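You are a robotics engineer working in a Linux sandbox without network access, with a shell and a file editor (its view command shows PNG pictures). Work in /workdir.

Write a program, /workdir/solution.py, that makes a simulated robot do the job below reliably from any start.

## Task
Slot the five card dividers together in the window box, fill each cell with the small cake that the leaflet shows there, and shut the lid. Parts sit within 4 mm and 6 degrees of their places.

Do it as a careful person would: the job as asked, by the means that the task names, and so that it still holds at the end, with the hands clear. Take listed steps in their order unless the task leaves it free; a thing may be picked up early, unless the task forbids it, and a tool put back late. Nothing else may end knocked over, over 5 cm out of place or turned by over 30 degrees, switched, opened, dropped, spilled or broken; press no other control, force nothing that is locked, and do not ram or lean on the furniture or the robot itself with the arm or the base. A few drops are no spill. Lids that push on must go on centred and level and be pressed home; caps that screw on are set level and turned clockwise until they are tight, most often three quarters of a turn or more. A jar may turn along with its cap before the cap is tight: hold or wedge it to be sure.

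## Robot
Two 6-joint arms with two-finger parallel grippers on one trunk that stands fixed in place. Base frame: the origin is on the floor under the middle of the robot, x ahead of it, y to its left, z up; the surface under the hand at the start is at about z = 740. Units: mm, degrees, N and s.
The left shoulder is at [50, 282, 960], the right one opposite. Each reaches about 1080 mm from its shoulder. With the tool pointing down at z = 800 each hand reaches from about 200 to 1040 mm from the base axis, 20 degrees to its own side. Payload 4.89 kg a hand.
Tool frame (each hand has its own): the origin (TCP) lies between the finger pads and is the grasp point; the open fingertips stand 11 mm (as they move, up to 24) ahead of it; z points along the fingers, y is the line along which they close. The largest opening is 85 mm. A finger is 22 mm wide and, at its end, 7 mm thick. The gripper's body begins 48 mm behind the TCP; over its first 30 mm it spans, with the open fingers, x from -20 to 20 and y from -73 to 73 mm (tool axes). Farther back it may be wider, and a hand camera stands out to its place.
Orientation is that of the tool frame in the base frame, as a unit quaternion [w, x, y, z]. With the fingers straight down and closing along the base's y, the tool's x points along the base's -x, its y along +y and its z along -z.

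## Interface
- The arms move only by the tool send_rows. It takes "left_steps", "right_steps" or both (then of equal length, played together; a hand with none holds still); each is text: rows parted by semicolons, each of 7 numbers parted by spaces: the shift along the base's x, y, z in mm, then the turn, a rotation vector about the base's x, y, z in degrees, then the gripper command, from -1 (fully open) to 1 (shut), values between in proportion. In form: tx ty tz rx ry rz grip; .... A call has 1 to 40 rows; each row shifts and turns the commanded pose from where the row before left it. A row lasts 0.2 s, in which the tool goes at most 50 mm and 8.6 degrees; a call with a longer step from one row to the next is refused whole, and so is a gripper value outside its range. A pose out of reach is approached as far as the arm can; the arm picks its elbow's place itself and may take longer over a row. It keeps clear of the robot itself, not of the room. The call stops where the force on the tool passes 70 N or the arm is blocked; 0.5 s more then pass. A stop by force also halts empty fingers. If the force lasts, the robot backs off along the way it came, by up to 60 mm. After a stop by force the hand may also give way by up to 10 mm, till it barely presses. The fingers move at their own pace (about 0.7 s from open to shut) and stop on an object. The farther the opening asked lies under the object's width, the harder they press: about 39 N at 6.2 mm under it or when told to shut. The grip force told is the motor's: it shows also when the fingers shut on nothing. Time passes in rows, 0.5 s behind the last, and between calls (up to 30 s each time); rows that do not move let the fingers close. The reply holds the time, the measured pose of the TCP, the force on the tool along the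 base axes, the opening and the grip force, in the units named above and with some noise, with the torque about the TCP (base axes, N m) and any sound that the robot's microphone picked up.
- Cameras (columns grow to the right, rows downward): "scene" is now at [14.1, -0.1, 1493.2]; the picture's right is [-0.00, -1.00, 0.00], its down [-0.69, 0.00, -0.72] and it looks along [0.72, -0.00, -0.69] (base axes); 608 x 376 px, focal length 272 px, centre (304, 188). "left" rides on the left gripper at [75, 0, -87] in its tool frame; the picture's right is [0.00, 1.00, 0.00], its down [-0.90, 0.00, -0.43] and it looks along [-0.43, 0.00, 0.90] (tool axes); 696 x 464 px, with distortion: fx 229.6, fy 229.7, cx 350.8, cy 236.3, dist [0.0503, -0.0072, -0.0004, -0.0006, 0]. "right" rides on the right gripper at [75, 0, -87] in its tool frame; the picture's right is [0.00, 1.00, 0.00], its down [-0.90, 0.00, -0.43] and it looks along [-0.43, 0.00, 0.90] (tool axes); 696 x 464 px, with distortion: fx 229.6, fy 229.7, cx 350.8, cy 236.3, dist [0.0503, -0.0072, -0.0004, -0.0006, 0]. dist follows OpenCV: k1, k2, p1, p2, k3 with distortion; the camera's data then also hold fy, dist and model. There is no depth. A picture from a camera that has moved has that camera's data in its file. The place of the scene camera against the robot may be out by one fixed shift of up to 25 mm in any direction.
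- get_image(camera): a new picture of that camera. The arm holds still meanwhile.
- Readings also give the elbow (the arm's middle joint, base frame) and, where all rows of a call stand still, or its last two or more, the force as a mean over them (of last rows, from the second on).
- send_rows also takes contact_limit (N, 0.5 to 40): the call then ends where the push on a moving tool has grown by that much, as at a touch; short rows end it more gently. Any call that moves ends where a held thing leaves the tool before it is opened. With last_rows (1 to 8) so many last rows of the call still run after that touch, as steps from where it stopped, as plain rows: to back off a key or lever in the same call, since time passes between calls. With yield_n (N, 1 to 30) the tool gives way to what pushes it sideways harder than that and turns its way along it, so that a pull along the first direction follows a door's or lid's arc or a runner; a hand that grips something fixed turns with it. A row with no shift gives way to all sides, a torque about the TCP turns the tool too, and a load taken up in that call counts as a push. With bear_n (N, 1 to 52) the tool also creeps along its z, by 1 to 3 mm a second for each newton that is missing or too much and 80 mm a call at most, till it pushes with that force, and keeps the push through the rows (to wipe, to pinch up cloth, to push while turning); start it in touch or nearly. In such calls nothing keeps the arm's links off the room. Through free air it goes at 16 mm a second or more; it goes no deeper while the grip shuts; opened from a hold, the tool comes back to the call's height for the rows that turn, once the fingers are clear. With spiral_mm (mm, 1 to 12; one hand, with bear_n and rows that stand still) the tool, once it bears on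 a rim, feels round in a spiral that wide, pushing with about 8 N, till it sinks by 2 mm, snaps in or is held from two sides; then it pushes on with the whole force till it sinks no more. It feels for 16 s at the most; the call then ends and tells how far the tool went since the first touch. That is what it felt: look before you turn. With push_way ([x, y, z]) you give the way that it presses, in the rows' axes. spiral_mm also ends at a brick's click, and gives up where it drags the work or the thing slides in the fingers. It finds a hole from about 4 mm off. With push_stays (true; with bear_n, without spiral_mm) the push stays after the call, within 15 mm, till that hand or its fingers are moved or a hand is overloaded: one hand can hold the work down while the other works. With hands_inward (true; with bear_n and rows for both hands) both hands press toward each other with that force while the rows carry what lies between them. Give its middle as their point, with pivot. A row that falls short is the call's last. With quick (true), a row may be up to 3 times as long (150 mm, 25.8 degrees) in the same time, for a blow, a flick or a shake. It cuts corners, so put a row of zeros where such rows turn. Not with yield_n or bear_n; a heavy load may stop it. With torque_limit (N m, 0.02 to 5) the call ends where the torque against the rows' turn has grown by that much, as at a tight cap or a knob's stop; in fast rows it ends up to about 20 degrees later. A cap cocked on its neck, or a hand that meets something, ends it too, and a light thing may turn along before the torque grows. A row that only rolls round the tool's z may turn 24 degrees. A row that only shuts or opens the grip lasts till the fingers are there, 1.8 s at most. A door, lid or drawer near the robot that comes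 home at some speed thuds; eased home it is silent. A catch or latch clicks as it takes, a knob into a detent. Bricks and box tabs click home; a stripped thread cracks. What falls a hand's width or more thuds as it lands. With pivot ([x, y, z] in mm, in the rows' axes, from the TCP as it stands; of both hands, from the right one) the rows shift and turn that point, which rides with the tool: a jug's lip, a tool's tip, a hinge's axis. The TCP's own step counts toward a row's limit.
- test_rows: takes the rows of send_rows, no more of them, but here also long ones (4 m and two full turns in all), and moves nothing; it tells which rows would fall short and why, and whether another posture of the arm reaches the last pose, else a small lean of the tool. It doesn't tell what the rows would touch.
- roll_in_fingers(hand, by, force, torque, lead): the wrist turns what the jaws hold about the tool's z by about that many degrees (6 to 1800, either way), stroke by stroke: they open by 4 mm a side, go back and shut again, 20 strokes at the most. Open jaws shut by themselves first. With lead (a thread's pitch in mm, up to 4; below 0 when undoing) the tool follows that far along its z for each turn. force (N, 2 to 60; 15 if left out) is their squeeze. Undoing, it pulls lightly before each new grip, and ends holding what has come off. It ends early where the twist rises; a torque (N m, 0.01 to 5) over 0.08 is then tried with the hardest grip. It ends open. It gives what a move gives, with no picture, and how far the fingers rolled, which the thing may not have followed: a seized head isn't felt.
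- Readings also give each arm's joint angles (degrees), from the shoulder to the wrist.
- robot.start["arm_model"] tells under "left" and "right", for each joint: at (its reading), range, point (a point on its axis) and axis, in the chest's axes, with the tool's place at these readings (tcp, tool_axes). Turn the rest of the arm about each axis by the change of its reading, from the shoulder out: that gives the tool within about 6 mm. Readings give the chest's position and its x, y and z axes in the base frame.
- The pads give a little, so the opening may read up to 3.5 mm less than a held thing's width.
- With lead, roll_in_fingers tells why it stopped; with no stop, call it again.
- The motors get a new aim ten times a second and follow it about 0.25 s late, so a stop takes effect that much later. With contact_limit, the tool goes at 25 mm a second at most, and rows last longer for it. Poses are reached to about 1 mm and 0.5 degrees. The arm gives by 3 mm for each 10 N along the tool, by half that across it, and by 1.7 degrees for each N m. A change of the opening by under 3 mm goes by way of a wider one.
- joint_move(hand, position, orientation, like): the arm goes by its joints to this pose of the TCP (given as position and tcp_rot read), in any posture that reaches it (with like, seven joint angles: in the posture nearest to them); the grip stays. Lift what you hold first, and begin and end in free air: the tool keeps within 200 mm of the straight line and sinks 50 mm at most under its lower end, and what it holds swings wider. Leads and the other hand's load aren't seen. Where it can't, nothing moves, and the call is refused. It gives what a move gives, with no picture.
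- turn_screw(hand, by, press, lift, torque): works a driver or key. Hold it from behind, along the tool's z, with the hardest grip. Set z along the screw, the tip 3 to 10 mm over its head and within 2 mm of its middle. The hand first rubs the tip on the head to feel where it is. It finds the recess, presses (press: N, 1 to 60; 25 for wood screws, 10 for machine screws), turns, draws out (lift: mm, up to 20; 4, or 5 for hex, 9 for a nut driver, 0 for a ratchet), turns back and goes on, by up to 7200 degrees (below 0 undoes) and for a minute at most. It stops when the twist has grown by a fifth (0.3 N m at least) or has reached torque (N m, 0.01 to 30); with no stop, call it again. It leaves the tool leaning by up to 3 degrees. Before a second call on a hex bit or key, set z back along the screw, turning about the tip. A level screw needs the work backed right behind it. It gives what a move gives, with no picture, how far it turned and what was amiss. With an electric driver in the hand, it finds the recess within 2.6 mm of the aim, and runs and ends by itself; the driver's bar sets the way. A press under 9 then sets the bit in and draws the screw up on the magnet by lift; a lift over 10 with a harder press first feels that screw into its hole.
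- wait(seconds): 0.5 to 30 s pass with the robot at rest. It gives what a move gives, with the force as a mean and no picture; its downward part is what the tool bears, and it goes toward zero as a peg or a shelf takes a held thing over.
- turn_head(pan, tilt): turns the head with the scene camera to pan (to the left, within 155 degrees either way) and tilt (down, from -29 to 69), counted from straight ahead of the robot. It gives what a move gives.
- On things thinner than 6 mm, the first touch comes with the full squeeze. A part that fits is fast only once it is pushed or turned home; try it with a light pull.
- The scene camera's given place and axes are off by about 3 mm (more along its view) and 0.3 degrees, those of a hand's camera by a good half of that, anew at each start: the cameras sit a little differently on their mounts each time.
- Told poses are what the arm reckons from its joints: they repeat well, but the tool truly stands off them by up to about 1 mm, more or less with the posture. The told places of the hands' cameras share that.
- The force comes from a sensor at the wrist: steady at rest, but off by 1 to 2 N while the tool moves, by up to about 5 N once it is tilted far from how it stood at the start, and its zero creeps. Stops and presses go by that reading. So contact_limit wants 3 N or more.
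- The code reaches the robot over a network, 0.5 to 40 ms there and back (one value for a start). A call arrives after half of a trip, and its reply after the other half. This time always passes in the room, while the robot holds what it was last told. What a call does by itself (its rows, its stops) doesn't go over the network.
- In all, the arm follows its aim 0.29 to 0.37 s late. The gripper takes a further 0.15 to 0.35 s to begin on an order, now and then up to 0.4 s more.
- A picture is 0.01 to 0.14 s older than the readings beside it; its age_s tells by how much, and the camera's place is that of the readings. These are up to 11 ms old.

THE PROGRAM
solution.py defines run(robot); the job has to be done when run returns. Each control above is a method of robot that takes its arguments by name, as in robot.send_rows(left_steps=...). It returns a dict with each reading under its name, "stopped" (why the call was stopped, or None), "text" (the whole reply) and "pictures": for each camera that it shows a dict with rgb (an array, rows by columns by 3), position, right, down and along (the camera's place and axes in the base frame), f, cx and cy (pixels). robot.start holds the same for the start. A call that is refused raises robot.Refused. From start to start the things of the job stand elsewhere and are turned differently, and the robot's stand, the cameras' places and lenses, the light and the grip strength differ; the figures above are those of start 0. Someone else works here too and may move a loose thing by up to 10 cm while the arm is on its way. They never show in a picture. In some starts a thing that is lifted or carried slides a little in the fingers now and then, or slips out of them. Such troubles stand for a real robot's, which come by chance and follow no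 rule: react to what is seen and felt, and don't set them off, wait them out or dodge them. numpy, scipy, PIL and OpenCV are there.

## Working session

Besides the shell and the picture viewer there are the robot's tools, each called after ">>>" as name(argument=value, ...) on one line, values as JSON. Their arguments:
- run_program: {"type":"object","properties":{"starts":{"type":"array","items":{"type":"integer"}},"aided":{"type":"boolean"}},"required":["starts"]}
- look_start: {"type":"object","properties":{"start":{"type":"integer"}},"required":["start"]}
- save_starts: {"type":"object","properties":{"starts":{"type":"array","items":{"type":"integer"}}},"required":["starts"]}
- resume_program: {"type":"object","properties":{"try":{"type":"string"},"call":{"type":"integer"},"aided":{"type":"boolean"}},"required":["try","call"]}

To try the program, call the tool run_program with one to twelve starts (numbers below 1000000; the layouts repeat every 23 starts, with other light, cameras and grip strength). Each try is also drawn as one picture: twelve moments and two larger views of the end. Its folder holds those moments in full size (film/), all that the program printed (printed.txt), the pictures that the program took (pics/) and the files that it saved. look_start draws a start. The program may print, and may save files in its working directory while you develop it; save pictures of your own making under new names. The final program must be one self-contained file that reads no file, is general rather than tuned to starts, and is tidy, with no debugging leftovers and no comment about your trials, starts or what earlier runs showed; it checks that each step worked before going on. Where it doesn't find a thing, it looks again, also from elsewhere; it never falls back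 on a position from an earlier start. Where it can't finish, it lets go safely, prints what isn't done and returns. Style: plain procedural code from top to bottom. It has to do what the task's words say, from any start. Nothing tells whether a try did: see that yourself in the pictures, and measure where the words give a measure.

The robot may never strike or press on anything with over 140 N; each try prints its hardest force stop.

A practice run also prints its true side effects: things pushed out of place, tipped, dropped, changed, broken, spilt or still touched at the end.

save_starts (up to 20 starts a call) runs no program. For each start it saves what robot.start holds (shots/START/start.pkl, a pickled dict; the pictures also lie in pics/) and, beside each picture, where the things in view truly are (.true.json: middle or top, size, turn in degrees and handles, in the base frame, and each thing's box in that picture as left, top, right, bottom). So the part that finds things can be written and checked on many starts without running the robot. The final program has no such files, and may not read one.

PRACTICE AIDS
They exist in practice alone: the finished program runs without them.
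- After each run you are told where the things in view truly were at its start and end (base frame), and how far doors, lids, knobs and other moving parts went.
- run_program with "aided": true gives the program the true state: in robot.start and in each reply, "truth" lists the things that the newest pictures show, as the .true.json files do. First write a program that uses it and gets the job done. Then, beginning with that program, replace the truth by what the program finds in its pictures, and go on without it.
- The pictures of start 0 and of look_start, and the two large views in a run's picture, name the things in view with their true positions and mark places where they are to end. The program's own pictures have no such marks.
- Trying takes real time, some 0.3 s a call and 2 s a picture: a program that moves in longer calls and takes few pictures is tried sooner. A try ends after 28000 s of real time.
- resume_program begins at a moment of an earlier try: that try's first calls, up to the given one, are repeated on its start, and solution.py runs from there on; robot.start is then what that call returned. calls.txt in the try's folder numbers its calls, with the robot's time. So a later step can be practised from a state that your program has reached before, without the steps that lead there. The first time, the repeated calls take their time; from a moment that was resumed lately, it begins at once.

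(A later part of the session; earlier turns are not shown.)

```bash
cd /workdir; cat dev/p9*.py
```

```text
# ---------------------------------------------------------------- handling the cakes

def squeeze(hand):
    """The grip force as a mean over several readings, since a cake is held more gently than one reading tells."""
    forces = [grip_force(hand)]
    while len(forces) < 4 and sum(forces) < 2.6:
        rest(hand)
        forces.append(grip_force(hand))
    return np.mean(forces)


def holds(hand):
    return squeeze(hand) > 0.3 and opening(hand) > 1.2


def release(hand, width):
    set_opening(hand, width)
    state["load"][hand] = state["held"][hand] = None


def follow_cake(cake, hand):
    """How far the cake stands from where it was noted, as far as this hand's camera can tell."""
    view = look(hand)
    seen = fit_level([view], cake, 6.0) if cake["kind"] else fit_cup([view], cake["middle"])
    shift, sight = seen["middle"] - cake["middle"], cake["middle"] - view["place"]
    if tilt_of(cake) > 10.0 or np.linalg.norm(sight[:2]) > -sight[2]:
        across = view["tool"][1][:, 1]
        shift = across * (shift @ across) * (cake["kind"] is not None)
    if np.linalg.norm(shift) > 9.0 or seen["quality"] < (0.45 if cake["kind"] else -1.0):
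        raise Trouble("a cake is not where it was")
    cake["middle"] = cake["middle"] + shift
    return np.append(shift, (0.0, 0.0))


def lift_cake(cake, hand, height):
    """Closes the fingers gently on the cake and lifts it."""
    grip = state["pose"][hand]
    wide = state["width"][hand]
    for width, least in ((CAKE_WIDTH, 0.6), (CAKE_WIDTH - 1.0, 0.5), (CAKE_WIDTH - 2.0, 0.3)):
        set_opening(hand, width)
        if squeeze(hand) > least:
            break
        set_opening(hand, wide)
    else:
        raise Trouble("the fingers closed on no cake")
    cake["where"], cake["grip"] = "hand", grip
    state["held"][hand] = cake
    state["load"][hand] = np.array([[*(cake["middle"] - grip[:3]) @ tool_axes(grip), 25.0]])
    glide(hand, [raised(grip, height)], 14.0)


def take_cake(cake, hand, grip):
    travel(hand, backed(grip, 70.0), CAKE_OPENING)
    for back in (30.0, 0.0):
        grip = grip + follow_cake(cake, hand)
        glide(hand, [backed(grip, back)], 12.0)
    lift_cake(cake, hand, 40.0)


def put_cake(cake, hand, drop):
    """Sets the held cake down on the table or the board."""
    travel(hand, raised(drop, 40.0))
    glide(hand, [raised(drop, 8.0)], 12.0)
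    feel(hand, drop, 4.0, 1.5)
    placed = carried(cake, drop)
    cake.update(where="table", middle=placed["middle"], axis=UP if placed["axis"][2] > 0.77 else placed["axis"])
    release(hand, CAKE_OPENING)
    glide(hand, [backed(state["pose"][hand], 70.0)], 14.0)


def shift_cake(cake, boxes, fetchers=tuple(SIDE)):
    """Moves a cake to a free place clear of the box's frames, and turns it toward upright on the way."""
    inspect(cake)
    plan = plan_shift(cake, boxes, fetchers)
    if plan is None:
        raise Trouble("a cake lies where no hand can take it")
    hand, grip, drop = plan
    take_cake(cake, hand, grip)
    put_cake(cake, hand, drop)
    inspect(cake)


def stand_cakes_up():
    for _ in range(4 * len(CELLS)):
        toppled = [cake for cake in cakes_at("table") if tilt_of(cake) > 10.0]
        if not toppled:
            return
        shift_cake(min(toppled, key=tilt_of), [state["box"]])
    raise Trouble("the toppled cakes do not stay upright")


def lower_cake(cake, hand, cell):
    """Sets the held cake in the middle of its cell."""
    for _ in range(3):
        pose = cell_pose(hand, cell, state["box"])
        if pose is None:
            raise Trouble("a cell is out of reach")
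        turn = pose[3] - state["box"][2]
        travel(hand, raised(pose, 50.0))
        view = look(hand)
        if box_stays(hand, view):
            break
    else:
        raise Trouble("the box does not stay in its place")
    take_measured_pose(hand)
    held = carried(cake, state["pose"][hand])
    seen = fit_level([view], held, 4.0)
    slide = (seen["middle"] - held["middle"]) @ heading(pose[3])
    if seen["quality"] < 0.35 or abs(slide) > 3.5:
        raise Trouble("the cake has slid in the fingers or out of them")
    pose = over_cell(cell, state["box"], [state["box"][2] + turn])[0]
    pose[:3] -= heading(pose[3]) * (slide - np.clip(0.4 * slide, -0.6, 0.6))
    glide(hand, [raised(pose, 50.0), raised(pose, 20.0)], 10.0)
    if feel(hand, pose, 4.0, 2.0) and state["pose"][hand][2] > pose[2] + 4.0:
        glide(hand, [raised(pose, 50.0)], 10.0)
        raise Trouble("the cake does not go down into its cell")
    cake.update(where="cell", cell=cell, middle=to_world(state["box"], CELLS[cell]), axis=UP)
    release(hand, CELL_OPENING)
    glide(hand, [raised(pose, 10.0)], 4.0)
    glide(hand, [raised(pose, 50.0)], 14.0)
    if fit_level([look(hand)], cake, 4.0)["quality"] < 0.3:
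        raise Trouble("the cake is not to be seen in its cell")


def fill_cell(cell):
    """Brings a cake of the kind that the leaflet shows to a cell, by way of the table if one hand cannot."""
    for _ in range(4):
        if any(cake["cell"] == cell for cake in cakes_at("cell")):
            return
        stand_cakes_up()
        hands = cell_hands(cell, state["box"])
        cakes = [cake for cake in cakes_at("table") if cake["kind"] == state["kinds"][cell]]
        if not cakes or not hands:
            raise Trouble("no %s cake can be brought to its cell" % state["kinds"][cell])
        ways = [(cake, *grip) for cake in cakes if (grip := plain_grip(cake, hands))]
        if ways:
            cake, hand, grip = ways[0]
            take_cake(cake, hand, grip)
            lower_cake(cake, hand, cell)
        else:
            shift_cake(cakes[0], [state["box"]], hands)
    raise Trouble("no cake gets within reach of its cell")


# ---------------------------------------------------------------- handling the box and the cards

def drag_box(goal):
    """Slides the box by a wall to the goal."""
    plan = plan_drag(state["box"], goal)
    if plan is None:
        raise Trouble("no hand can slide the box")
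    hand, wall, grip = plan
    travel(hand, raised(drag_path(state["box"], goal, wall, grip, 2)[0], 45.0), WALL_OPENING)
    follow_box([look(hand)])
    path = drag_path(state["box"], goal, wall, grip, 12)
    glide(hand, [raised(path[0], 45.0), raised(path[0], 18.0)], 12.0)
    if feel(hand, path[0], 5.0, 3.0):
        raise Trouble("the fingers do not get over the box's wall")
    set_opening(hand, 0.0)
    if not holds(hand):
        raise Trouble("the fingers closed on no wall")
    glide(hand, path[1:], 10.0, 3.0)
    note_box(goal)
    set_opening(hand, WALL_OPENING)
    glide(hand, [raised(path[-1], 45.0)], 12.0)
    follow_box([look(hand)], 9.0)


def bring_box_near():
    """Slides the box to where the arms reach all of it, after clearing the cakes out of its way."""
    for _ in range(3):
        plan = plan_box()
        if plan is None:
            raise Trouble("there is no place at which the arms reach the whole box")
        goal, blocking = plan
        if np.allclose(goal, state["box"]):
            return
        for cake in blocking:
            shift_cake(cake, np.linspace(state["box"], goal, 8))
        drag_box(goal)
        if workable(state["box"]):
            return
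    raise Trouble("the box does not get within reach")


def take_card(card, hand, grip):
    tips = BOARD_Z + CARD_HEIGHT - CARD_GRIP_DEPTH
    travel(hand, raised(pinch(card["frame"], tips, grip), 60.0), CARD_OPENING + 22.0)
    frame, quality = fit_frame([look(hand)], card_pairs(card["length"], BOARD_Z + CARD_HEIGHT, False), card["frame"],
                               4.0, 0.5)
    if quality < 0.1:
        raise Trouble("a divider is not where it was")
    card["frame"][:2] = to_world(card["frame"], to_frame(card["frame"], frame) * (0, 1, 0))[:2]
    pose = pinch(card["frame"], tips, grip)
    set_opening(hand, CARD_OPENING)
    glide(hand, [raised(pose, 60.0), raised(pose, 18.0)], 14.0)
    if feel(hand, pose, 5.0, 3.0):
        raise Trouble("the fingers do not get over a divider")
    set_opening(hand, 0.0)
    if not holds(hand):
        raise Trouble("the fingers closed on no divider")
    spine = to_world(card["frame"], combinations(np.linspace(-0.46, 0.46, 13) * card["length"], [0], [BOARD_Z + 14]))
    state["load"][hand] = np.column_stack([(spine - pose[:3]) @ tool_axes(pose), np.full(len(spine), 14.0)])
    card["where"], card["grip"], state["held"][hand] = "hand", pose, card
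    glide(hand, [raised(pose, 20.0)], 5.0)
    glide(hand, [raised(pose, 60.0)], 14.0)


def sink_card(hand, home, lift):
    """Feels a held card down into its slots, if need be from a little to either side. Tells how far it stays short."""
    def sink(offset):
        goal = home + np.append(offset * heading(home[3] + 90.0), (0.0, 0.0))
        glide(hand, [raised(state["pose"][hand], home[2] + lift - state["pose"][hand][2]), raised(goal, lift)], 6.0)
        feel(hand, raised(goal, -2.0), 5.0, 1.5)
        if not holds(hand):
            raise Trouble("the divider has slipped from the fingers")
        return state["pose"][hand][2] - home[2]

    shortfalls = {}
    for offset in (0.0, 0.9, -0.9, 1.8, -1.8, 2.7, -2.7):
        shortfalls[offset] = sink(offset)
        if shortfalls[offset] < 4.0:
            return shortfalls[offset]
    return sink(min(shortfalls, key=lambda offset: shortfalls[offset] + 0.5 * abs(offset)))


def lower_card(card, hand, grip):
    """Brings the held card askew under the rim, turns it straight and feels it down into its slots."""
    for _ in range(3):
        way = plan_way_in(card, hand, [grip], state["box"])
        if way is None:
            raise Trouble("a divider's seat is out of reach")
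        travel(hand, card_path(card, state["box"], *way)[0])
        if box_stays(hand, look(hand)):
            break
    else:
        raise Trouble("the box does not stay in its place")
    over, under, straight, _ = card_path(card, state["box"], *way)
    glide(hand, [over])
    if feel(hand, under, 4.0, 2.5):
        raise Trouble("the divider does not get under the box's rim")
    glide(hand, [straight], 5.0, 2.0)
    follow_box([look(hand)])
    home, along = card_path(card, state["box"], *way)[3], heading(straight[3])
    home[:3] -= along * ((home[:3] - straight[:3]) @ along)
    shortfall = sink_card(hand, home, straight[2] - home[2])
    if shortfall > CARD_GRIP_DEPTH + 3.0:
        raise Trouble("the divider does not find its slots")
    card["where"] = "box"
    release(hand, CARD_OPENING)
    glide(hand, [raised(state["pose"][hand], 55.0)], 12.0)
    view = look(hand)
    follow_box([view])
    if not card_sits(card, [view]):
        raise Trouble("the divider is not to be seen in its seat")
    if shortfall > 4.0 or abs(card["skew"]) > 3.0:
        reseat_card(card)


def fingers_in_box(frames, tips, alongs, width):
    """The hand and the tool poses with the fingertips at that height across each frame, within the box."""
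    grips = combinations(alongs, FLIPS, (0.0, -8.0, 8.0, -16.0, 16.0))
    paths = np.array([[pinch(frame, tips, grip, width) for frame in frames] for grip in grips])
    paths = np.concatenate([paths, raised(paths[:, :1], 45.0)], 1)
    blocks, effort = obstacles(("box",)) + wall_blocks(state["box"]), 0.3 * abs(grips[:, 2]) + 0.005 * abs(paths[:, 0, 3])
    rooms = {hand: room_along(hand, paths, width, blocks) for hand in SIDE}
    score, hand, index = max((min(room, 6.0) - effort[index] - 1e3 * (room < 1.0), hand, index) for hand in SIDE
                             for index, room in enumerate(rooms[hand]))
    if score < -500.0:
        raise Trouble("no hand reaches into the box")
    return hand, paths[index, :-1]


def reseat_card(card):
    """Takes a card in the box by its top, turns it square, and presses it home."""
    home = seat(card, state["box"])
    alongs = (-45.0, 45.0) if card["length"] == SHORT_CARD else (0.0,)
    hand, (start, goal) = fingers_in_box([home + [0, 0, card["skew"]], home], FLOOR_Z + CARD_HEIGHT - 4.0, alongs, 11.0)
    travel(hand, raised(start, 45.0), 11.0)
    glide(hand, [raised(start, 22.0)], 12.0)
    feel(hand, start, 4.0, 2.0)
    set_opening(hand, 0.0)
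    glide(hand, [raised(goal, state["pose"][hand][2] - start[2])], 1.5, 1.5)
    set_opening(hand, 11.0)
    glide(hand, [raised(goal, 22.0)], 8.0)
    set_opening(hand, 0.0)
    feel(hand, goal, 4.0, 1.0)
    proud = state["pose"][hand][2] - goal[2] - 4.0
    glide(hand, [raised(goal, 45.0)], 12.0)
    card["skew"], card["proud"] = 0.0, proud > 4.0


def set_card(card):
    if card["where"] == "box":
        return
    card["where"] = "rack"
    plan = plan_card(card, state["box"])
    if plan is None and plan_card(card, state["box"], state["cakes"]):
        shift_cake(min(cakes_at("table"), key=lambda cake: np.linalg.norm(cake["middle"][:2] - card["frame"][:2])),
                   [state["box"]])
        plan = plan_card(card, state["box"])
    if plan is None:
        raise Trouble("no hand can bring a divider to the box")
    take_card(card, *plan)
    lower_card(card, *plan)


def lead_lid():
    """Leads the lid down with one finger and presses it home."""
    plan = plan_lid(state["box"])
    if plan is None:
        raise Trouble("no hand reaches the lid")
    hand, grip = plan
    angles = np.arange(state["lid"] + 8.0, 5.9, -1.5)
    travel(hand, raised(lid_path(state["box"], grip, angles)[0], 30.0), LID_OPENING)
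    if state["lid"] > 90.0:
        follow_box([look(hand)])
    path = lid_path(state["box"], grip, angles)
    glide(hand, [raised(path[0], 30.0), path[0]], 8.0)
    glide(hand, path[1:])
    shut = lid_path(state["box"], grip, [0.0])[0]
    feel(hand, raised(shut, -4.0), 5.0, 1.0)
    glide(hand, [raised(shut, 30.0)], 8.0)
    glide(hand, [within_reach(hand, raised(shut, 130.0))])


def shut_lid():
    for _ in range(3):
        lead_lid()
        state["lid"] = 60.0
        state["lid"] = lid_angle(views_of(to_world(state["box"], (0, -40.0, RIM_Z)), 270.0, 3))
        if state["lid"] < 2.5:
            return
    raise Trouble("the lid does not shut")


# ---------------------------------------------------------------- the job

def still_held(thing, hand):
    return holds(hand) or (thing.get("kind") is not None
                           and fit_level([look(hand)], carried(thing, state["pose"][hand]), 4.0)["quality"] > 0.5)


def put_back(thing, hand):
    """Sets a held card in its rack, or a held cake on a free place."""
    glide(hand, [raised(state["pose"][hand], max(0.0, RIM_Z + 58.0 - state["pose"][hand][2]))], 10.0)
    if "kind" in thing:
        drop = plan_drop(thing, hand, thing["grip"], thing["grip"][4], tilt_of(thing), [state["box"]], SIDE)
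        put_cake(thing, hand, thing["grip"] if drop is None else drop)
    else:
        travel(hand, raised(thing["grip"], 45.0))
        sink_card(hand, thing["grip"], 30.0)
        thing["where"] = "rack"


def free_hand(hand):
    """Puts back what the hand still holds and draws it out of the work."""
    thing = state["held"][hand]
    if thing is not None and still_held(thing, hand):
        put_back(thing, hand)
    elif thing is not None:
        thing["where"] = "lost"
    release(hand, CARD_OPENING if state["width"][hand] <= CARD_OPENING else max(state["width"][hand], CELL_OPENING))
    if state["pose"][hand][2] < RIM_Z + 60.0:
        glide(hand, [within_reach(hand, backed(state["pose"][hand], 60.0))], 10.0)


def take_stock():
    """Frees the hands, looks at everything anew and sets right what has gone amiss in the box."""
    for hand in SIDE:
        free_hand(hand)
    if state["lid"] > 90.0:
        all_seen = look_round()
        if not workable(state["box"]):
            bring_box_near()
        if cards_at("box", "lost") or not all_seen:
            tidy_box()


def attempt(step, *things):
    """Does a step; after trouble it takes stock and tries again."""
    for tries in range(6):
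        try:
            if tries:
                take_stock()
            return step(*things)
        except (Trouble, state["robot"].Refused) as trouble:
            print("Trouble:", trouble)
            last = trouble
    raise Trouble(last)


def park():
    """Leaves both hands empty and clear of the work."""
    for hand in (*SIDE, *SIDE):
        try:
            if np.linalg.norm(state["pose"][hand] - rest_pose(hand)) > 20.0:
                free_hand(hand)
                travel(hand, rest_pose(hand), alone=False)
        except (Trouble, state["robot"].Refused) as trouble:
            print("Trouble:", trouble)


def run(robot):
    begin(robot)
    try:
        attempt(look_round)
        read = attempt(read_leaflet)
        attempt(bring_box_near)
        if not read and not attempt(read_leaflet):
            raise Trouble("the leaflet cannot be read")
        for card in state["cards"]:
            attempt(set_card, card)
        for cell in range(len(CELLS)):
            attempt(fill_cell, cell)
        attempt(finish_box)
        attempt(shut_lid)
    except Trouble as trouble:
        print("Given up: %s. Not done: %d dividers, %d cakes and the lid."
              % (trouble, len(SLOTS) + 1 - len(cards_at("box")), len(CELLS) - len(cakes_at("cell"))))
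    park()
```

```bash
cd /workdir; cat dev/x_log.py dev/x_t3.py dev/x_t2.py dev/x_res.py dev/s.sh dev/off.py dev/vt.py /tmp/ed.py
```

```text
# development-only logging (wraps the program's functions)
import sys, json, pickle, time, traceback
np.set_printoptions(suppress=True, precision=1, linewidth=220)
DEV={'truth':{}, 'data':[], 'n':0, 'depth':0, 't0':time.time(), 'last':[]}
def say(*a): print('%4d %5.0f'%(DEV['n'],time.time()-DEV['t0']),' '*DEV['depth'],*a,file=DEV['log'])
def brief(x):
    if isinstance(x,dict) and 'middle' in x: return '<%s %s t%.0f q%.2f %s>'%(x['kind'],x['middle'],tilt_of(x),x.get('quality',0),x['where'])
    if isinstance(x,dict) and 'slot' in x: return '<card %d %s %s>'%(x['slot'],x['frame'],x['where'])
    if isinstance(x,dict): return '<view>'
    if isinstance(x,(list,tuple)): return '['+', '.join(brief(y) for y in x)+']'
    if isinstance(x,np.ndarray) and x.size>8: return 'arr%s'%(x.shape,)
    if isinstance(x,(float,np.floating)): return '%.2f'%x
    return str(x)
def true_near(p,names=None,r=40):
    T=[t for t in DEV['last'] if (names is None or any(n in t['name'] for n in names)) and np.linalg.norm(np.array(t['centre'][:2])-p[:2])<r]
    return ' '.join('TRUE(%s %s yaw%d t%d)'%(t['name'][:5],np.array(t['centre']),t['yaw'],t['tilt']) for t in T)
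def traced(name,result=True,args=True,extra=None):
    f=globals()[name]
    def g(*a,**k):
        if args: say(name,*[brief(x) for x in a])
        DEV['depth']+=1
        try: r=f(*a,**k)
        finally: DEV['depth']-=1
        if result: say('=',name,brief(r),extra(a,r) if extra else '')
        return r
    globals()[name]=g
class Spy:
    def __init__(s,robot): s.robot=robot; s.start=robot.start; s.Refused=robot.Refused
    def send_rows(s,**k):
        DEV['n']+=1; r=s.robot.send_rows(**k); h='left' if 'left_steps' in k else 'right'
        snd=[l for l in r['text'].split('\n') if 'sound' in l.lower() or 'heard' in l.lower()]
        if r['stopped'] or snd or 'contact_limit' in k or np.linalg.norm(r[h+'_contact_force'])>4:
            say('rows',h,np.array(r[h+'_position']),'F',np.array(r[h+'_contact_force']),'w',r[h+'_gripper_width'],'g',r[h+'_grip_force'],'STOP '+r['stopped'] if r['stopped'] else '',*snd)
        return r
    def get_image(s,camera):
        DEV['n']+=1; r=s.robot.get_image(camera=camera); p=dict(r['pictures'][camera]); p.pop('rgb')
        T=r.get('truth') or []; DEV['last']=T
        DEV['data'].append(dict(n=DEV['n'],tag=[f.name for f in traceback.extract_stack() if f.name not in ('g','look','get_image')][-3:],hand=camera,pose=state['pose'][camera].copy(),meas=measured(camera),width=opening(camera),cam=p,truth=T,
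            state=pickle.dumps({k:v for k,v in state.items() if k not in ('robot','reading')})))
        h=state['held'][camera]
        if h is not None:
            place,axes=measured(camera); mid=place+axes@state['load'][camera][:,:3].mean(0)
            T=[t for t in T if np.linalg.norm(t['centre']-mid)<25]
            if T: say('INHAND',T[0]['name'],(T[0]['centre']-mid)@axes,'tilt',T[0]['tilt'])
        return r
for n in ('take_cake','put_cake','shift_cake','lower_cake','fill_cell','drag_box','take_card','lower_card','shut_lid','free_hand','look_round','reseat_card','centre_cake','fetch_stray','take_stock'): traced(n,False) if n in globals() else None
for n in ('sink_card','lid_angle'): traced(n,True,False)
for n in ('plan_shift','plan_card','plan_drag','plan_lid','plan_box'): traced(n,True,False) if n in ('plan_shift','plan_box') else None
traced('inspect',True,False,lambda a,r:brief(a[0])+true_near(a[0]['middle'],KINDS))
traced('follow_cake',True,False,lambda a,r:brief(a[0])+true_near(a[0]['middle'],KINDS))
traced('lift_cake',True,False,lambda a,r:'w %.1f g %.1f'%(opening(a[1]),grip_force(a[1])))
traced('note_cakes',True,False,lambda a,r:'\n'+'\n'.join('            '+brief(c) for c in state['cakes']))
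traced('read_leaflet',True,False,lambda a,r:' '.join(k[:3] for k in state['kinds']))
_ff=fit_frame
def fit_frame(views,pairs,guess,spread,turn):
    f,q=_ff(views,pairs,guess,spread,turn)
    say('fit_frame',len(views),f,'moved',f-guess,'q%.2f'%q,true_near(f,('box','divider'),12 if len(pairs)<150 else 30) if len(views)==1 else ''); return f,q
_fl=fit_level
def fit_level(views,cake,spread=0.0):
    r=_fl(views,cake,spread)
    if cake['where'] in ('hand','cell'): say('fit_level',brief(r),'moved',r['middle']-cake['middle'],'inbox',to_frame(state['box'],r['middle']),true_near(r['middle'],KINDS,20))
    return r
def verdict(robot):
    T=list(robot.get_image(camera='scene').get('truth') or [])
    b=[t for t in T if t['name']=='window box']
    if not b: return
    box=np.array([*b[0]['centre'][:2],b[0]['yaw']],float)
    if abs(wrap(state['box'][2]-box[2]))<0.9: box[2]=state['box'][2]
    out=[]
    for t in T:
        p=to_frame(box,t['centre']); k=t['name'].split()[0]
        if k in KINDS:
            own=CELLS[2*KINDS.index(k):2*KINDS.index(k)+2]; d=p-own[np.argmin(np.linalg.norm(own-p,axis=1))]
            out.append('%s%s(%.1f,%.1f,%.0f t%d)'%('!!' if np.linalg.norm(d)>3.3 or t['tilt']>4 else '',k[:3],*d,t['tilt']))
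        elif 'divider' in t['name']:
            x=0 if k=='long' else min(SLOTS,key=lambda s:abs(s-p[0])); d=p-(x,0,768.5); y=(t['yaw']-box[2]-(k!='long')*90+90)%180-90
            out.append('%s%s(%.1f,%.1f,%.0f y%.0f t%d)'%('!!' if np.linalg.norm(d)>3 or t['tilt']>4 or abs(y)>4 else '',k[:2],*d,y,t['tilt']))
        elif 'lid' in t['name']: out.append('lid%s'%{a:t[a] for a in t if a not in ('name','box','size','foot_top_z')})
    say('VERDICT n=%d'%len(out),' '.join(out))
_run=run
def run(robot):
    DEV['log']=open('log.txt','w',buffering=1)
    real=sys.stdout
    class Tee:
        def write(s,t):
            real.write(t)
            if t.strip(): say('PRINT',t)
        def flush(s): real.flush()
    sys.stdout=Tee()
    try:
        _run(Spy(robot))
        verdict(robot)
    except Exception: say(traceback.format_exc()); raise
    finally:
        sys.stdout=real; pickle.dump(DEV['data'],open('data.pkl','wb'))
def tidy_box(): pass
def box_views():
    V=[views_of(to_world(state['box'],(x,0,RIM_Z-12)),170.0,1)[0] for x in (-90,0,90)]
    return V+views_of(to_world(state['box'],(0,0,RIM_Z-12)),200.0,3)
def drop_cell(cell,rng):
    for _ in range(4):
        stand_cakes_up(); hands=cell_hands(cell,state['box'])
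        cakes=[c for c in cakes_at('table') if c['kind']==state['kinds'][cell]]
        ways=[(c,*g) for c in cakes if (g:=plain_grip(c,hands))]
        if not ways: shift_cake(cakes[0],[state['box']],hands); continue
        cake,hand,grip=ways[0]; take_cake(cake,hand,grip)
        pose=raised(cell_pose(hand,cell,state['box']),50)
        off=np.array([rng.uniform(-28,28),-np.sign(CELLS[cell][1])*rng.uniform(-20,28),0])
        pose[:3]+=turn_z(state['box'][2])@off; pose[2]+=rng.uniform(0,30)
        travel(hand,pose); cake.update(where='cell',cell=cell); release(hand,60); say('DROP',cell,off)
        glide(hand,[within_reach(hand,raised(pose,40))]); return
def finish_box():
    box_views(); raise Trouble('end')
_fill=fill_cell
def fill_cell(cell):
    rng=np.random.default_rng(int(abs(state['box'][0])*1000)+cell)
    if cell%4 in (0,3): drop_cell(cell,rng)
    else: _fill(cell)
_attempt=attempt
def attempt(step,*t):
    return step(*t) if step is finish_box else _attempt(step,*t)
def rel(tag):
    box,T=truth_in_box(); out=[]
    for t in T:
        p=to_frame(box,t['centre']); k=t['name'].split()[0]
        if k in KINDS: own=CELLS[np.argmin(np.linalg.norm(CELLS-p,axis=1))]; out.append('%s(%.1f,%.1f t%d)'%(k[:3],*(p-own)[:2],t['tilt']))
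        elif k=='short': out.append('sh(y%.0f t%d)'%((t['yaw']-box[2])%180-90,t['tilt']))
        elif 'lid' in t['name']: out.append('lid %.1f'%t['now'])
    say(tag,*out)
def top_drag(spot,yaw0,shift,press):
    box=state['box']
    for hand in SIDE:
        poses=np.array([pinch([*to_world(box,spot)[:2],box[2]+yaw0],spot[2]-press,(0,f,0),0.0) for f in FLIPS])
        room=room_along(hand,np.stack([poses,raised(poses,40)],1),0.0,lid_blocks(box,state['lid']))-0.01*abs(poses[:,3])
        if room.max()>0: break
    pose=poses[room.argmax()]; travel(hand,raised(pose,40),0.0); look(hand); rel('before')
    glide(hand,[raised(pose,8)],10.0); glide(hand,[pose,pose],2.0); rest(hand); say('F',push_on(hand))
    goal=pose+np.append(turn_z(box[2])@[*shift,0],(0,0)); glide(hand,[goal],1.0); say('F',push_on(hand))
    glide(hand,[raised(goal,8)],2.0); glide(hand,[raised(goal,45)],10.0); set_opening(hand,60); look(hand); rel('after %s %s p%.1f'%(spot,shift,press))
def test(robot):
    views=views_of(to_world(state['box'],(0,0,RIM_Z-12)),200.0,3); follow_box(views); rel('start')
    for cell,shift,press in ((0,(4,0),1.5),(2,(0,4),1.5),(4,(-4,0),3),(7,(0,-4),3),(9,(3,3),2)):
        top_drag((*CELLS[cell][:2],FLOOR_Z+38),0,shift,press)
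    top_drag((30,-49,FLOOR_Z+28),90,(5,0),1.0)
    top_drag((-30,49,FLOOR_Z+28),90,(5,0),0.3)
    views=views_of(to_world(state['box'],(0,0,RIM_Z-12)),200.0,3); follow_box(views); rel('end')
    shut_lid()
    views=views_of(to_world(state['box'],(0,0,RIM_Z-12)),200.0,3); rel('lid')
    robot.wait(seconds=30); look(views[0]['hand']); rel('lid later')
def run(robot): harness(robot,'027_start112',446,test)
# development-only: restores the state of a logged run at a picture call (for resume_program); uses x_log.py
def resume(robot,run_name,n):
    DEV['log']=open('log.txt','w',buffering=1)
    d=[d for d in pickle.load(open('/workdir/runs/%s/data.pkl'%run_name,'rb')) if d['n']==n][0]
    state.clear(); state.update(pickle.loads(d['state'])); state['robot']=Spy(robot); state['reading']=robot.wait(seconds=0.5)
    DEV['n']=1000
def harness(robot,run_name,n,test):
    resume(robot,run_name,n)
    try: test(robot); verdict(robot)
    except Exception: say(traceback.format_exc())
    finally: pickle.dump(DEV['data'],open('data.pkl','wb'))
def truth_in_box():
    T=DEV['last']; b=[t for t in T if t['name']=='window box']; box=np.array([*b[0]['centre'][:2],b[0]['yaw']],float) if b else state['box'].copy()
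    if abs(wrap(state['box'][2]-box[2]))<0.9: box[2]=state['box'][2]
    return box,T
#!/bin/bash
# summary of logged runs: s.sh 023
for d in /workdir/runs/$1*; do echo "== $(basename $d)"; grep -E "PRINT|VERDICT|Traceback|Error|left the tool|thud" $d/log.txt | grep -v "stopped in row 1 .*left the tool" | grep -v "PRINT Trouble:$" | sed 's/; the commanded pose is now the measured one//; s/stopped in row//' | cut -c1-${2:-420}; done
# offline harness: loads the parts and recorded runs
import sys,glob,pickle,time
sys.path.insert(0,'/workdir/dev')
import vt
from vt import save,stack
exec(''.join(open(p).read() for p in sorted(glob.glob('/workdir/dev/p[0-9]*.py'))))
np.set_printoptions(suppress=True, precision=2, linewidth=200)
RUNS=['010_start5','010_start15','010_start17']+['013_start%d'%i for i in (23,24,29,30,37,43,45)]
def fresh():
    state.clear(); state.update(white={},mount={h:np.zeros(3) for h in SIDE},lid=LID_OPEN,load={h:None for h in SIDE})
def load_run(run):
    D=vt.records(run); T={}
    for d in D:
        for t in d['truth'] or []: T.setdefault((t['name'],tuple(np.round(np.array(t['centre'])/3))),t)
    return D,list(T.values())
def view_of(d): return make_view(d['hand'],d['cam'],d['meas'],d['width'])
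def tbox(T):
    b=[t for t in T if t['name']=='window box'][0]; return np.array([*b['centre'][:2],b['yaw']])
def tcakes(T): return [t for t in T if t['name'].split()[0] in KINDS]
def u8(x): return np.clip(x,0,255).astype(np.uint8)

def prepared(run):
    fresh(); D,T=load_run(run); S=[]
    for h in SIDE:
        vs=[view_of(d) for d in D if d['hand']==h and d['tag']=='survey']; calibrate_camera(h,vs); S+=vs
    return D,T,S
PAL={'steamed':(255,0,160),'sesame':(255,190,0),'coconut':(0,220,0),'chocolate':(255,0,0),'yam':(150,0,255),'lid':(0,90,255),'board':(70,60,30),'card':(0,170,170),'white':(90,90,90)}
def classes(v): return u8(sum(colour(v,k)[...,None]*np.array(c) for k,c in PAL.items()))

def restore(run,n):
    """state and view at picture call n of a logged run"""
    D=vt.records(run); d=[d for d in D if d['n']==n][0]
    state.clear(); state.update(pickle.loads(d['state'])); return d,view_of(d)
def overlay(v,pts,col=(255,0,0),im=None,k=2):
    im=cv2.resize(u8(v['rgb']),None,fx=k,fy=k,interpolation=cv2.INTER_CUBIC) if im is None else im
    for p in project(v,np.reshape(pts,(-1,3))): cv2.circle(im,(int((p[0]+.5)*k),int((p[1]+.5)*k)),0,col,-1)
    return im
import numpy as np, cv2, json
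np.set_printoptions(suppress=True, precision=2, linewidth=160)
def load(path):
    path=path.replace('.png','')
    d=json.load(open(path+'.json'))
    for k in ('position','right','down','along','dist'):
        if k in d: d[k]=np.array(d[k],float)
    d['rgb']=cv2.imread(path+'.png')[:,:,::-1].copy()
    return d
def proj(c,P):
    P=np.asarray(P,float)-c['position']
    z=P@c['along']; x=P@c['right']/z; y=P@c['down']/z
    if 'dist' in c:
        k1,k2,p1,p2,k3=c['dist']; r2=x*x+y*y; s=1+r2*(k1+r2*(k2+r2*k3))
        x,y=x*s+2*p1*x*y+p2*(r2+2*x*x),y*s+p1*(r2+2*y*y)+2*p2*x*y
    return np.stack([c['f']*x+c['cx'],c.get('fy',c['f'])*y+c['cy']],-1)
def rect(c,o,u,v,ur,vr,s=4,grid=10,gain=1):
    a=np.arange(ur[0],ur[1],1/s); b=np.arange(vr[0],vr[1],1/s)
    P=np.array(o,float)+a[None,:,None]*np.array(u,float)+b[:,None,None]*np.array(v,float)
    m=proj(c,P).astype(np.float32)
    im=cv2.remap(c['rgb'],m[...,0],m[...,1],cv2.INTER_CUBIC)
    im=np.clip(im*float(gain),0,255).astype(np.uint8)
    if grid:
        for x in np.arange(np.ceil(ur[0]/grid)*grid,ur[1],grid):
            for y in np.arange(np.ceil(vr[0]/grid)*grid,vr[1],grid):
                cv2.circle(im,(int(round((x-ur[0])*s)),int(round((y-vr[0])*s))),1,(255,0,0) if x==0 or y==0 else (0,255,255),-1)
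    return im
def save(im,name='pics/a.png'): cv2.imwrite('/workdir/'+name,np.ascontiguousarray(im[:,:,::-1]))
def stack(ims,cols=1):
    h=max(i.shape[0] for i in ims); w=max(i.shape[1] for i in ims)
    if cols==1:
        return np.vstack([np.pad(i,((0,4),(0,w-i.shape[1]),(0,0))) for i in ims])
    ims=[np.pad(i,((0,h-i.shape[0]+2),(0,w-i.shape[1]+2),(0,0))) for i in ims]
    while len(ims)%cols: ims.append(np.zeros_like(ims[0]))
    return np.vstack([np.hstack(ims[i:i+cols]) for i in range(0,len(ims),cols)])
import pickle,glob,os
def records(run):
    D=pickle.load(open(f'/workdir/runs/{run}/data.pkl','rb'))
    f=sorted([x for x in glob.glob(f'/workdir/runs/{run}/pics/*.png') if not os.path.basename(x).startswith('000_')],key=lambda x:int(os.path.basename(x).split('_')[0]))
    f=[x for x in f if "scene" not in x]
    f=f[len(f)-len(D):]
    for d,x in zip(D,f): d['cam']['rgb']=cv2.imread(x)[:,:,::-1].copy(); d['file']=x
    return D
def sub(path,old,new,count=1):
    s=open('/workdir/dev/'+path).read(); assert s.count(old)>=1,(path,old); open('/workdir/dev/'+path,'w').write(s.replace(old,new,count))
def cut(path,start,end,new):
    s=open('/workdir/dev/'+path).read(); i=s.index(start); j=s.index(end,i+1) if end else len(s); open('/workdir/dev/'+path,'w').write(s[:i]+new+s[j:])
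```

```bash
cd /workdir; git log --oneline 2>/dev/null | head; ls runs | tail -30; grep -n "lower_card" -A22 runs/030_start157/log.txt | cut -c1-230 | head -70
```

```text
026_start107
026_start112
026_start97
027_start112
027_start115
027_start116
027_start117
027_start121
027_start122
027_start125
027_start129
028_start112
029_start125
029_start130
029_start131
029_start132
029_start133
029_start134
029_start135
029_start136
029_start137
029_start138
029_start139
029_start140
030_start141
030_start142
030_start147
030_start149
030_start151
030_start157
26:  57   102  lower_card <card 0 [ 788.3 -110.2   -0.1] hand> right [ 0.  0. -0.]
27-  60   109   INHAND long divider [ 0.5 -0.2 -0.2] tilt 0
28-  60   109   fit_frame 1 [740.2  94.2  -3.9] moved [-0.7  0.3 -0. ] q0.53 TRUE(windo [741.  95. 775.] yaw-4 t0) TRUE(long  [741.  94. 830.] yaw-20 t0)
29-  62   114   rows right [740.3  94.1 819.1] F [-0.5  0.3  0.3] w 2.5 g 15.2 
30-  65   120   INHAND window box [ 0.1 -0.3 18.5] tilt 0
31-  65   120   fit_frame 1 [740.1  94.   -1.6] moved [-0.1 -0.2  2.3] q0.53 TRUE(windo [740.  94. 775.] yaw-2 t0) TRUE(long  [739.  94. 794.] yaw-4 t0)
32-  67   130    rows right [740.7  93.8 793.8] F [-0.3  0.   0.4] w 2.5 g 15.4 STOP stopped in row 19 (right hand): the force on the tool changed by as much as was asked; the commanded pose now lies on the row's line, as far alon
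33-  67   130   = sink_card 0.48 
34-  71   134   fit_frame 1 [740.1  97.1  -0.2] moved [0.  3.1 1.4] q0.58 TRUE(windo [740.  97. 775.] yaw0 t0) TRUE(long  [740.  94. 769.] yaw-2 t0)
35-  71   134   fit_frame 1 [738.6  95.3  -0.7] moved [-1.5 -1.8 -0.5] q0.01 TRUE(windo [740.  97. 775.] yaw0 t0) TRUE(long  [740.  94. 769.] yaw-2 t0)
36-  71   134  PRINT Trouble:
37-  71   134  PRINT the divider is not to be seen in its seat
38-  71   134  take_stock
39-  71   134   free_hand left
40-  72   135   free_hand right
41-  74   137   look_round
42- 102   169    fit_frame 4 [739.2  97.3   0. ] moved [-9.8 -0.7  0. ] q0.34 
43- 102   176    = note_cakes True 
44-            <sesame [ 783.2 -348.6  759. ] t0 q0.89 table>
45-            <chocolate [785.2 -17.1 771. ] t0 q0.89 table>
46-            <sesame [804.5 426.7 771. ] t0 q0.89 table>
47-            <yam [ 982.3 -129.6  759. ] t0 q0.84 table>
48-            <yam [ 977.7 -282.5  759. ] t0 q0.84 table>
--
57: 113   191  lower_card <card -90 [ 713.3 -148.2   -0.1] hand> right [20.  0. -0.]
58- 116   200   INHAND short divider [ 1.   0.3 -0.5] tilt 0
59- 116   200   fit_frame 1 [740.7  95.8  -0. ] moved [ 1.5 -1.5 -0. ] q0.56 TRUE(windo [740.  97. 775.] yaw0 t0) TRUE(long  [740.  94. 769.] yaw-2 t0)
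60- 118   203   rows right [642.6  78.2 829.5] F [-0.4  0.4  0.8] w 2.5 g 15.6 
61- 121   209   INHAND short divider [ 1.5 -0.6 -0.1] tilt 0
62- 121   209   fit_frame 1 [740.2  95.7   0.1] moved [-0.5 -0.1  0.1] q0.53 TRUE(windo [740.  97. 775.] yaw0 t0) TRUE(long  [740.  94. 769.] yaw-2 t0)
63- 123   216    rows right [650.1  75.7 794. ] F [ 0.  -0.4  1.1] w 2.5 g 14.8 STOP stopped in row 26 (right hand): the force on the tool changed by as much as was asked; the commanded pose now lies on the row's line, as far alon
64- 123   216   = sink_card 0.68 
65- 127   220   fit_frame 1 [740.6  95.9   0.1] moved [0.4 0.2 0. ] q0.52 TRUE(windo [740.  98. 775.] yaw0 t0) TRUE(long  [740.  94. 769.] yaw-1 t0)
66- 127   220   fit_frame 1 [651.1  96.3  89.6] moved [ 0.6  0.6 -0.5] q0.35 TRUE(short [650.  97. 769.] yaw-90 t0)
67- 127   220  take_card <card -30 [ 713.2 -186.4   -0.1] rack> right [20.  0. -0.]
68- 130   224   fit_frame 1 [ 712.1 -186.5   -0. ] moved [-1.1 -0.1  0.1] q0.44 TRUE(short [ 713. -186.  766.] yaw0 t0)
69- 134   228   rows right [ 733.4 -186.7  790.8] F [-0.5  0.7  0.2] w 18.0 g 0.1 
70: 138   233  lower_card <card -30 [ 713.2 -186.5   -0.1] hand> right [20.  0. -0.]
71- 141   240   INHAND short divider [ 0.6 -0.3 -0.1] tilt 0
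72- 141   240   fit_frame 1 [740.   95.4  -0. ] moved [-0.6 -0.5 -0.1] q0.57 TRUE(windo [740.  98. 775.] yaw0 t0) TRUE(long  [740.  94. 769.] yaw-1 t0) TRUE(short [712.  97. 830.] yaw-116 t0)
73- 143   243   rows right [701.   77.3 830.1] F [-0.1  0.1 -0.5] w 2.5 g 15.9 
74- 146   248   INHAND short divider [ 0.5  0.6 -0.4] tilt 0
75- 146   248   fit_frame 1 [740.4  95.1   0.2] moved [ 0.5 -0.3  0.2] q0.46 TRUE(windo [740.  97. 775.] yaw0 t0) TRUE(long  [740.  94. 769.] yaw-1 t0) TRUE(short [711.  96. 805.] yaw-90 t0)
76- 148   254    rows right [711.1  75.3 805.2] F [-0.4  0.4  1. ] w 2.5 g 15.4 STOP stopped in row 20 (right hand): the force on the tool changed by as much as was asked; the commanded pose now lies on the row's line, as far alon
77- 150   259    rows right [711.6  75.6 815.7] F [ 0.1  0.2 -0.6] w 2.5 g 15.0 STOP stopped in row 13 (right hand): the force on the tool changed by as much as was asked; the commanded pose now lies on the row's line, as far alon
78- 152   266    rows right [710.2  75.3 804.9] F [0.  0.4 0.6] w 2.5 g 15.4 STOP stopped in row 20 (right hand): the force on the tool changed by as much as was asked; the commanded pose now lies on the row's line, as far along a
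79- 154   271    rows right [711.9  75.4 817.9] F [-0.6  0.2  0.2] w 2.5 g 15.4 STOP stopped in row 11 (right hand): the force on the tool changed by as much as was asked; the commanded pose now lies on the row's line, as far alon
80- 156   276    rows right [709.5  75.4 805. ] F [-0.7 -0.2  0.2] w 2.5 g 15.6 STOP stopped in row 20 (right hand): the force on the tool changed by as much as was asked; the commanded pose now lies on the row's line, as far alon
81- 158   281    rows right [713.8  75.6 819.4] F [-0.1  0.2  0.8] w 2.5 g 15.4 STOP stopped in row 10 (right hand): the force on the tool changed by as much as was asked; the commanded pose now lies on the row's line, as far alon
82- 160   288    rows right [708.7  75.5 805. ] F [-1.  -0.4  1.2] w 2.5 g 15.5 STOP stopped in row 20 (right hand): the force on the tool changed by as much as was asked; the commanded pose now lies on the row's line, as far alon
83- 162   297    rows right [710.2  74.9 805.2] F [-0.3  1.1  0.8] w 2.5 g 15.2 STOP stopped in row 20 (right hand): the force on the tool changed by as much as was asked; the commanded pose now lies on the row's line, as far alon
84- 162   297   = sink_card 11.88 
85- 166   302   fit_frame 1 [739.5  94.9   0.1] moved [-1.  -0.3 -0.1] q0.53 TRUE(windo [739.  97. 775.] yaw0 t0) TRUE(long  [740.  93. 769.] yaw-1 t0) TRUE(short [710.  96. 780.] yaw-90 t0)
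86- 166   303   fit_frame 1 [710.   94.1  91.6] moved [ 0.6 -0.7  1.5] q0.21 TRUE(short [710.  96. 780.] yaw-90 t0)
87- 166   303   reseat_card <card -30 [ 713.2 -186.5   -0.1] box>
88- 169   308    rows right [710.7  49.6 802.2] F [-0.1 -0.1 -0.2] w 10.8 g 0.1 
89- 177   318    rows right [709.7  49.9 817.4] F [ 0.  -0.1  0.8] w 0.0 g 10.6 STOP stopped in row 11 (right hand): the force on the tool changed by as much as was asked; the commanded pose now lies on the row's line, as far alon
90- 178   319  take_card <card 30 [ 713.2 -224.4   -0.1] rack> right [20.  0. -0.]
91- 181   323   fit_frame 1 [ 712.3 -224.3    0. ] moved [-0.9  0.   0.1] q0.46 TRUE(short [ 713. -224.  766.] yaw0 t0)
92- 185   326   rows right [ 732.8 -224.3  790.2] F [ 0.  -0.3  0.4] w 18.0 g 0.1 
93: 189   331  lower_card <card 30 [ 713.2 -224.3   -0.1] hand> right [20.  0. -0.]
94- 192   339   INHAND short divider [ 0.1 -0.6 -1. ] tilt 0
95- 192   339   fit_frame 1 [739.8  95.   -0. ] moved [ 0.3  0.2 -0.1] q0.57 TRUE(windo [739.  97. 775.] yaw0 t0) TRUE(long  [740.  94. 769.] yaw-1 t0) TRUE(short [710.  96. 780.] yaw-90 t1) TRUE(short [769.  95. 831.] yaw-116 t0)
96- 194   344   rows right [761.6  77.5 830. ] F [0.1 0.  0.1] w 2.5 g 15.6 
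97- 197   351   INHAND short divider [ 0.4  0.2 -0.8] tilt 0
98- 197   351   fit_frame 1 [739.9  94.    0. ] moved [ 0.2 -1.1  0.1] q0.50 TRUE(windo [740.  96. 775.] yaw0 t0) TRUE(long  [740.  92. 769.] yaw-1 t0) TRUE(short [710.  95. 780.] yaw-90 t1)
99- 199   357    rows right [769.9  75.5 806.6] F [0.4 0.  0.6] w 2.5 g 16.0 STOP stopped in row 19 (right hand): the force on the tool changed by as much as was asked; the commanded pose now lies on the row's line, as far along a
100- 201   363    rows right [770.6  74.5 806.8] F [-0.5  0.6  0.5] w 2.5 g 15.0 STOP stopped in row 17 (right hand): the force on the tool changed by as much as was asked; the commanded pose now lies on the row's line, as far alo
101- 203   369    rows right [769.3  74.5 806.7] F [-0.1  0.1  1. ] w 2.5 g 15.4 STOP stopped in row 19 (right hand): the force on the tool changed by as much as was asked; the commanded pose now lies on the row's line, as far alo
102- 205   373    rows right [771.9  75.9 821.2] F [-0.1  0.   0.2] w 2.5 g 15.1 STOP stopped in row 9 (right hand): the force on the tool changed by as much as was asked; the commanded pose now lies on the row's line, as far alon
```

```bash
cd /workdir; grep -n "lower_card" -A14 runs/029_start131/log.txt | cut -c1-230 | head -50; ls runs/029_start131; ls runs/030_start157
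```

```text
24:  65   122  lower_card <card 0 [ 788.7 -209.8   -0.1] hand> right [ 0.  0. -0.] 0.00 -1.00
25-  68   132   INHAND long divider [ 0.1  0.1 -0.8] tilt 0
26-  68   132   fit_frame 1 [834.6 -23.7 -70.7] moved [ 1.6  1.1 -0.1] q0.57 TRUE(windo [833. -24. 775.] yaw-71 t0) TRUE(long  [833. -25. 828.] yaw-86 t0)
27-  70   136   rows right [834.6 -23.3 829.6] F [0.2 0.6 0.6] w 2.4 g 21.5 
28-  73   141   INHAND long divider [-0.   0.1 -0. ] tilt 0
29-  73   141   fit_frame 1 [833.9 -21.9 -70.8] moved [-0.6  1.8 -0.1] q0.61 TRUE(windo [833. -24. 775.] yaw-71 t0) TRUE(long  [835. -24. 805.] yaw-71 t0)
30-  75   149   rows right [834.7 -23.5 793.3] F [-0.2  0.5  1.1] w 2.4 g 21.3 STOP stopped in row 26 (right hand): the force on the tool changed by as much as was asked; the commanded pose now lies on the row's line, as far along
31-  79   153  fit_frame 1 [835.  -21.5 -70.9] moved [ 1.   0.3 -0.2] q0.60 TRUE(windo [834. -24. 775.] yaw-71 t0) TRUE(long  [835. -23. 769.] yaw-71 t0)
32-  79   153  take_card <card -90 [ 713.6 -248.1   -0.1] rack> right [-20.   0.  -0.]
33-  82   156   fit_frame 1 [ 710.6 -248.1   -0. ] moved [-3.   0.   0.1] q0.36 TRUE(short [ 713. -248.  766.] yaw0 t0)
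34-  86   159   rows right [ 694.  -247.   790.8] F [-0.1  0.5  0.7] w 18.0 g 0.1 
35-  90   163   rows right [ 694.  -248.9  811.2] F [ 0.5  0.4 -0.1] w 0.0 g 21.7 STOP stopped in row 2 (right hand): the held thing left the tool; the commanded pose is now the measured one
36-  90   163  PRINT Trouble:
37-  90   163  PRINT the right hand was stopped: stopped in row 2 (right hand): the held thing left the tool; the commanded pose is now the measured one
38-  90   163  free_hand left
--
56: 130   244  lower_card <card -90 [ 713.6 -247.5   -0.1] hand> right [-20.   0.  -0.] 0.00 -1.00
57- 133   250   INHAND short divider [ 0.9 -0.5 -0.8] tilt 0
58- 133   250   fit_frame 1 [834.2 -23.4 -70.8] moved [0.2 0.  0.1] q0.55 TRUE(windo [834. -24. 775.] yaw-71 t0) TRUE(long  [835. -23. 769.] yaw-71 t0)
59- 135   253   rows right [784.4  64.5 829.5] F [0.3 1.3 1.1] w 2.4 g 21.7 
60- 138   262   INHAND short divider [ 1.  -0.1 -0.4] tilt 0
61- 138   262   fit_frame 1 [833.9 -23.7 -70.8] moved [-0.3 -0.4  0. ] q0.50 TRUE(windo [834. -24. 775.] yaw-71 t0) TRUE(long  [835. -23. 769.] yaw-71 t0)
62- 140   293   rows right [786.2  54.5 793.5] F [0.5 1.3 3.5] w 2.4 g 21.2 
63- 144   298  fit_frame 1 [834.  -24.2 -70.9] moved [ 0.1 -0.5 -0.2] q0.49 TRUE(windo [834. -24. 775.] yaw-71 t0) TRUE(long  [834. -24. 769.] yaw-71 t0)
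64- 144   298  take_card <card -30 [ 713.6 -286.1   -0.1] rack> right [-20.   0.  -0.]
65- 147   301   fit_frame 1 [ 710.  -285.9   -0. ] moved [-3.6  0.2  0.1] q0.34 TRUE(short [ 713. -286.  766.] yaw0 t0)
66- 151   305   rows right [ 694.4 -285.9  790.5] F [-0.6  1.4  0.5] w 18.0 g 0.1 
67: 155   310  lower_card <card -30 [ 713.6 -285.9   -0.1] hand> right [-20.   0.  -0.] 0.00 -1.00
68- 158   317   INHAND short divider [ 1.  -0.6  1.1] tilt 1
69- 158   317   fit_frame 1 [834.1 -23.4 -70.9] moved [0.1 0.9 0.1] q0.62 TRUE(windo [834. -24. 775.] yaw-71 t0) TRUE(long  [834. -24. 769.] yaw-71 t0) TRUE(short [823.   4. 827.] yaw-7 t1)
70- 160   321   rows right [805.    7.8 829.8] F [-0.6  1.1  0.6] w 2.4 g 20.9 
71- 163   327   INHAND short divider [1.7 0.1 1.1] tilt 2
72- 163   327   fit_frame 1 [833.  -25.  -70.6] moved [-1.1 -1.7  0.2] q0.53 TRUE(windo [833. -24. 775.] yaw-70 t0) TRUE(long  [833. -25. 769.] yaw-70 t0)
73- 165   336   rows right [805.9  -2.6 795.9] F [0.  1.3 0.9] w 2.4 g 21.2 STOP stopped in row 26 (right hand): the force on the tool changed by as much as was asked; the commanded pose now lies on the row's line, as far along as
74- 169   340  fit_frame 1 [833.2 -25.  -70.6] moved [0.1 0.1 0. ] q0.57 TRUE(windo [833. -24. 775.] yaw-70 t0) TRUE(long  [833. -25. 769.] yaw-70 t0) TRUE(short [823.   3. 769.] yaw19 t0)
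75- 169   340  take_card <card 30 [ 713.5 -324.1   -0.1] rack> right [-20.   0.  -0.]
76- 172   342   fit_frame 1 [ 710.4 -323.6   -0.1] moved [-3.1  0.5  0. ] q0.35 TRUE(short [ 713. -324.  766.] yaw0 t0)
77- 176   346   rows right [ 694.4 -323.4  790.6] F [-0.2  1.1  0.8] w 18.0 g 0.0 
78: 180   353  lower_card <card 30 [ 713.5 -323.6   -0.1] hand> right [-20.   0.  -0.] 0.00 -1.00
79- 183   359   INHAND short divider [ 1.9 -0.6 -0.1] tilt 0
80- 183   359   fit_frame 1 [833.2 -24.  -70.5] moved [0.1 0.9 0.1] q0.63 TRUE(windo [833. -24. 775.] yaw-70 t0) TRUE(long  [833. -25. 769.] yaw-70 t0) TRUE(short [823.   3. 769.] yaw19 t0)
81- 185   362   rows right [822.7 -50.1 829.9] F [0.1 1.  0.7] w 2.4 g 21.4 
82- 188   368   INHAND short divider [ 1.4 -0.6 -0.4] tilt 0
83- 188   368   fit_frame 1 [832.6 -24.7 -70.6] moved [-0.7 -0.6 -0.1] q0.60 TRUE(windo [833. -24. 775.] yaw-70 t0) TRUE(long  [833. -25. 769.] yaw-70 t0) TRUE(short [823.   3. 769.] yaw19 t0)
84- 190   381   rows right [825.1 -59.1 793.6] F [0.1 1.2 0.5] w 2.4 g 21.2 STOP stopped in row 26 (right hand): the force on the tool changed by as much as was asked; the commanded pose now lies on the row's line, as far along as
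85- 194   389  fit_frame 1 [831.9 -24.8 -70.7] moved [-0.7 -0.1 -0.2] q0.61 TRUE(windo [832. -25. 775.] yaw-71 t0) TRUE(long  [832. -25. 769.] yaw-70 t0) TRUE(short [822.   3. 769.] yaw19 t0)
86- 194   389  take_card <card 90 [ 713.4 -362.1   -0.1] rack> right [-20.   0.  -0.]
87- 197   392   fit_frame 1 [ 710.5 -361.6    0. ] moved [-2.9  0.5  0.1] q0.35 TRUE(short [ 713. -362.  766.] yaw0 t0)
88- 201   397   rows right [ 693.3 -361.8  790.5] F [-0.2  0.7  0.3] w 18.0 g 0.0 
89: 205   402  lower_card <card 90 [ 713.4 -361.6   -0.1] hand> right [-20.   0.  -0.] 0.00 -1.00
calls.txt
data.pkl
film
film.png
log.txt
pics
printed.txt
solution.py
calls.txt
data.pkl
film
film.png
log.txt
pics
printed.txt
solution.py
```

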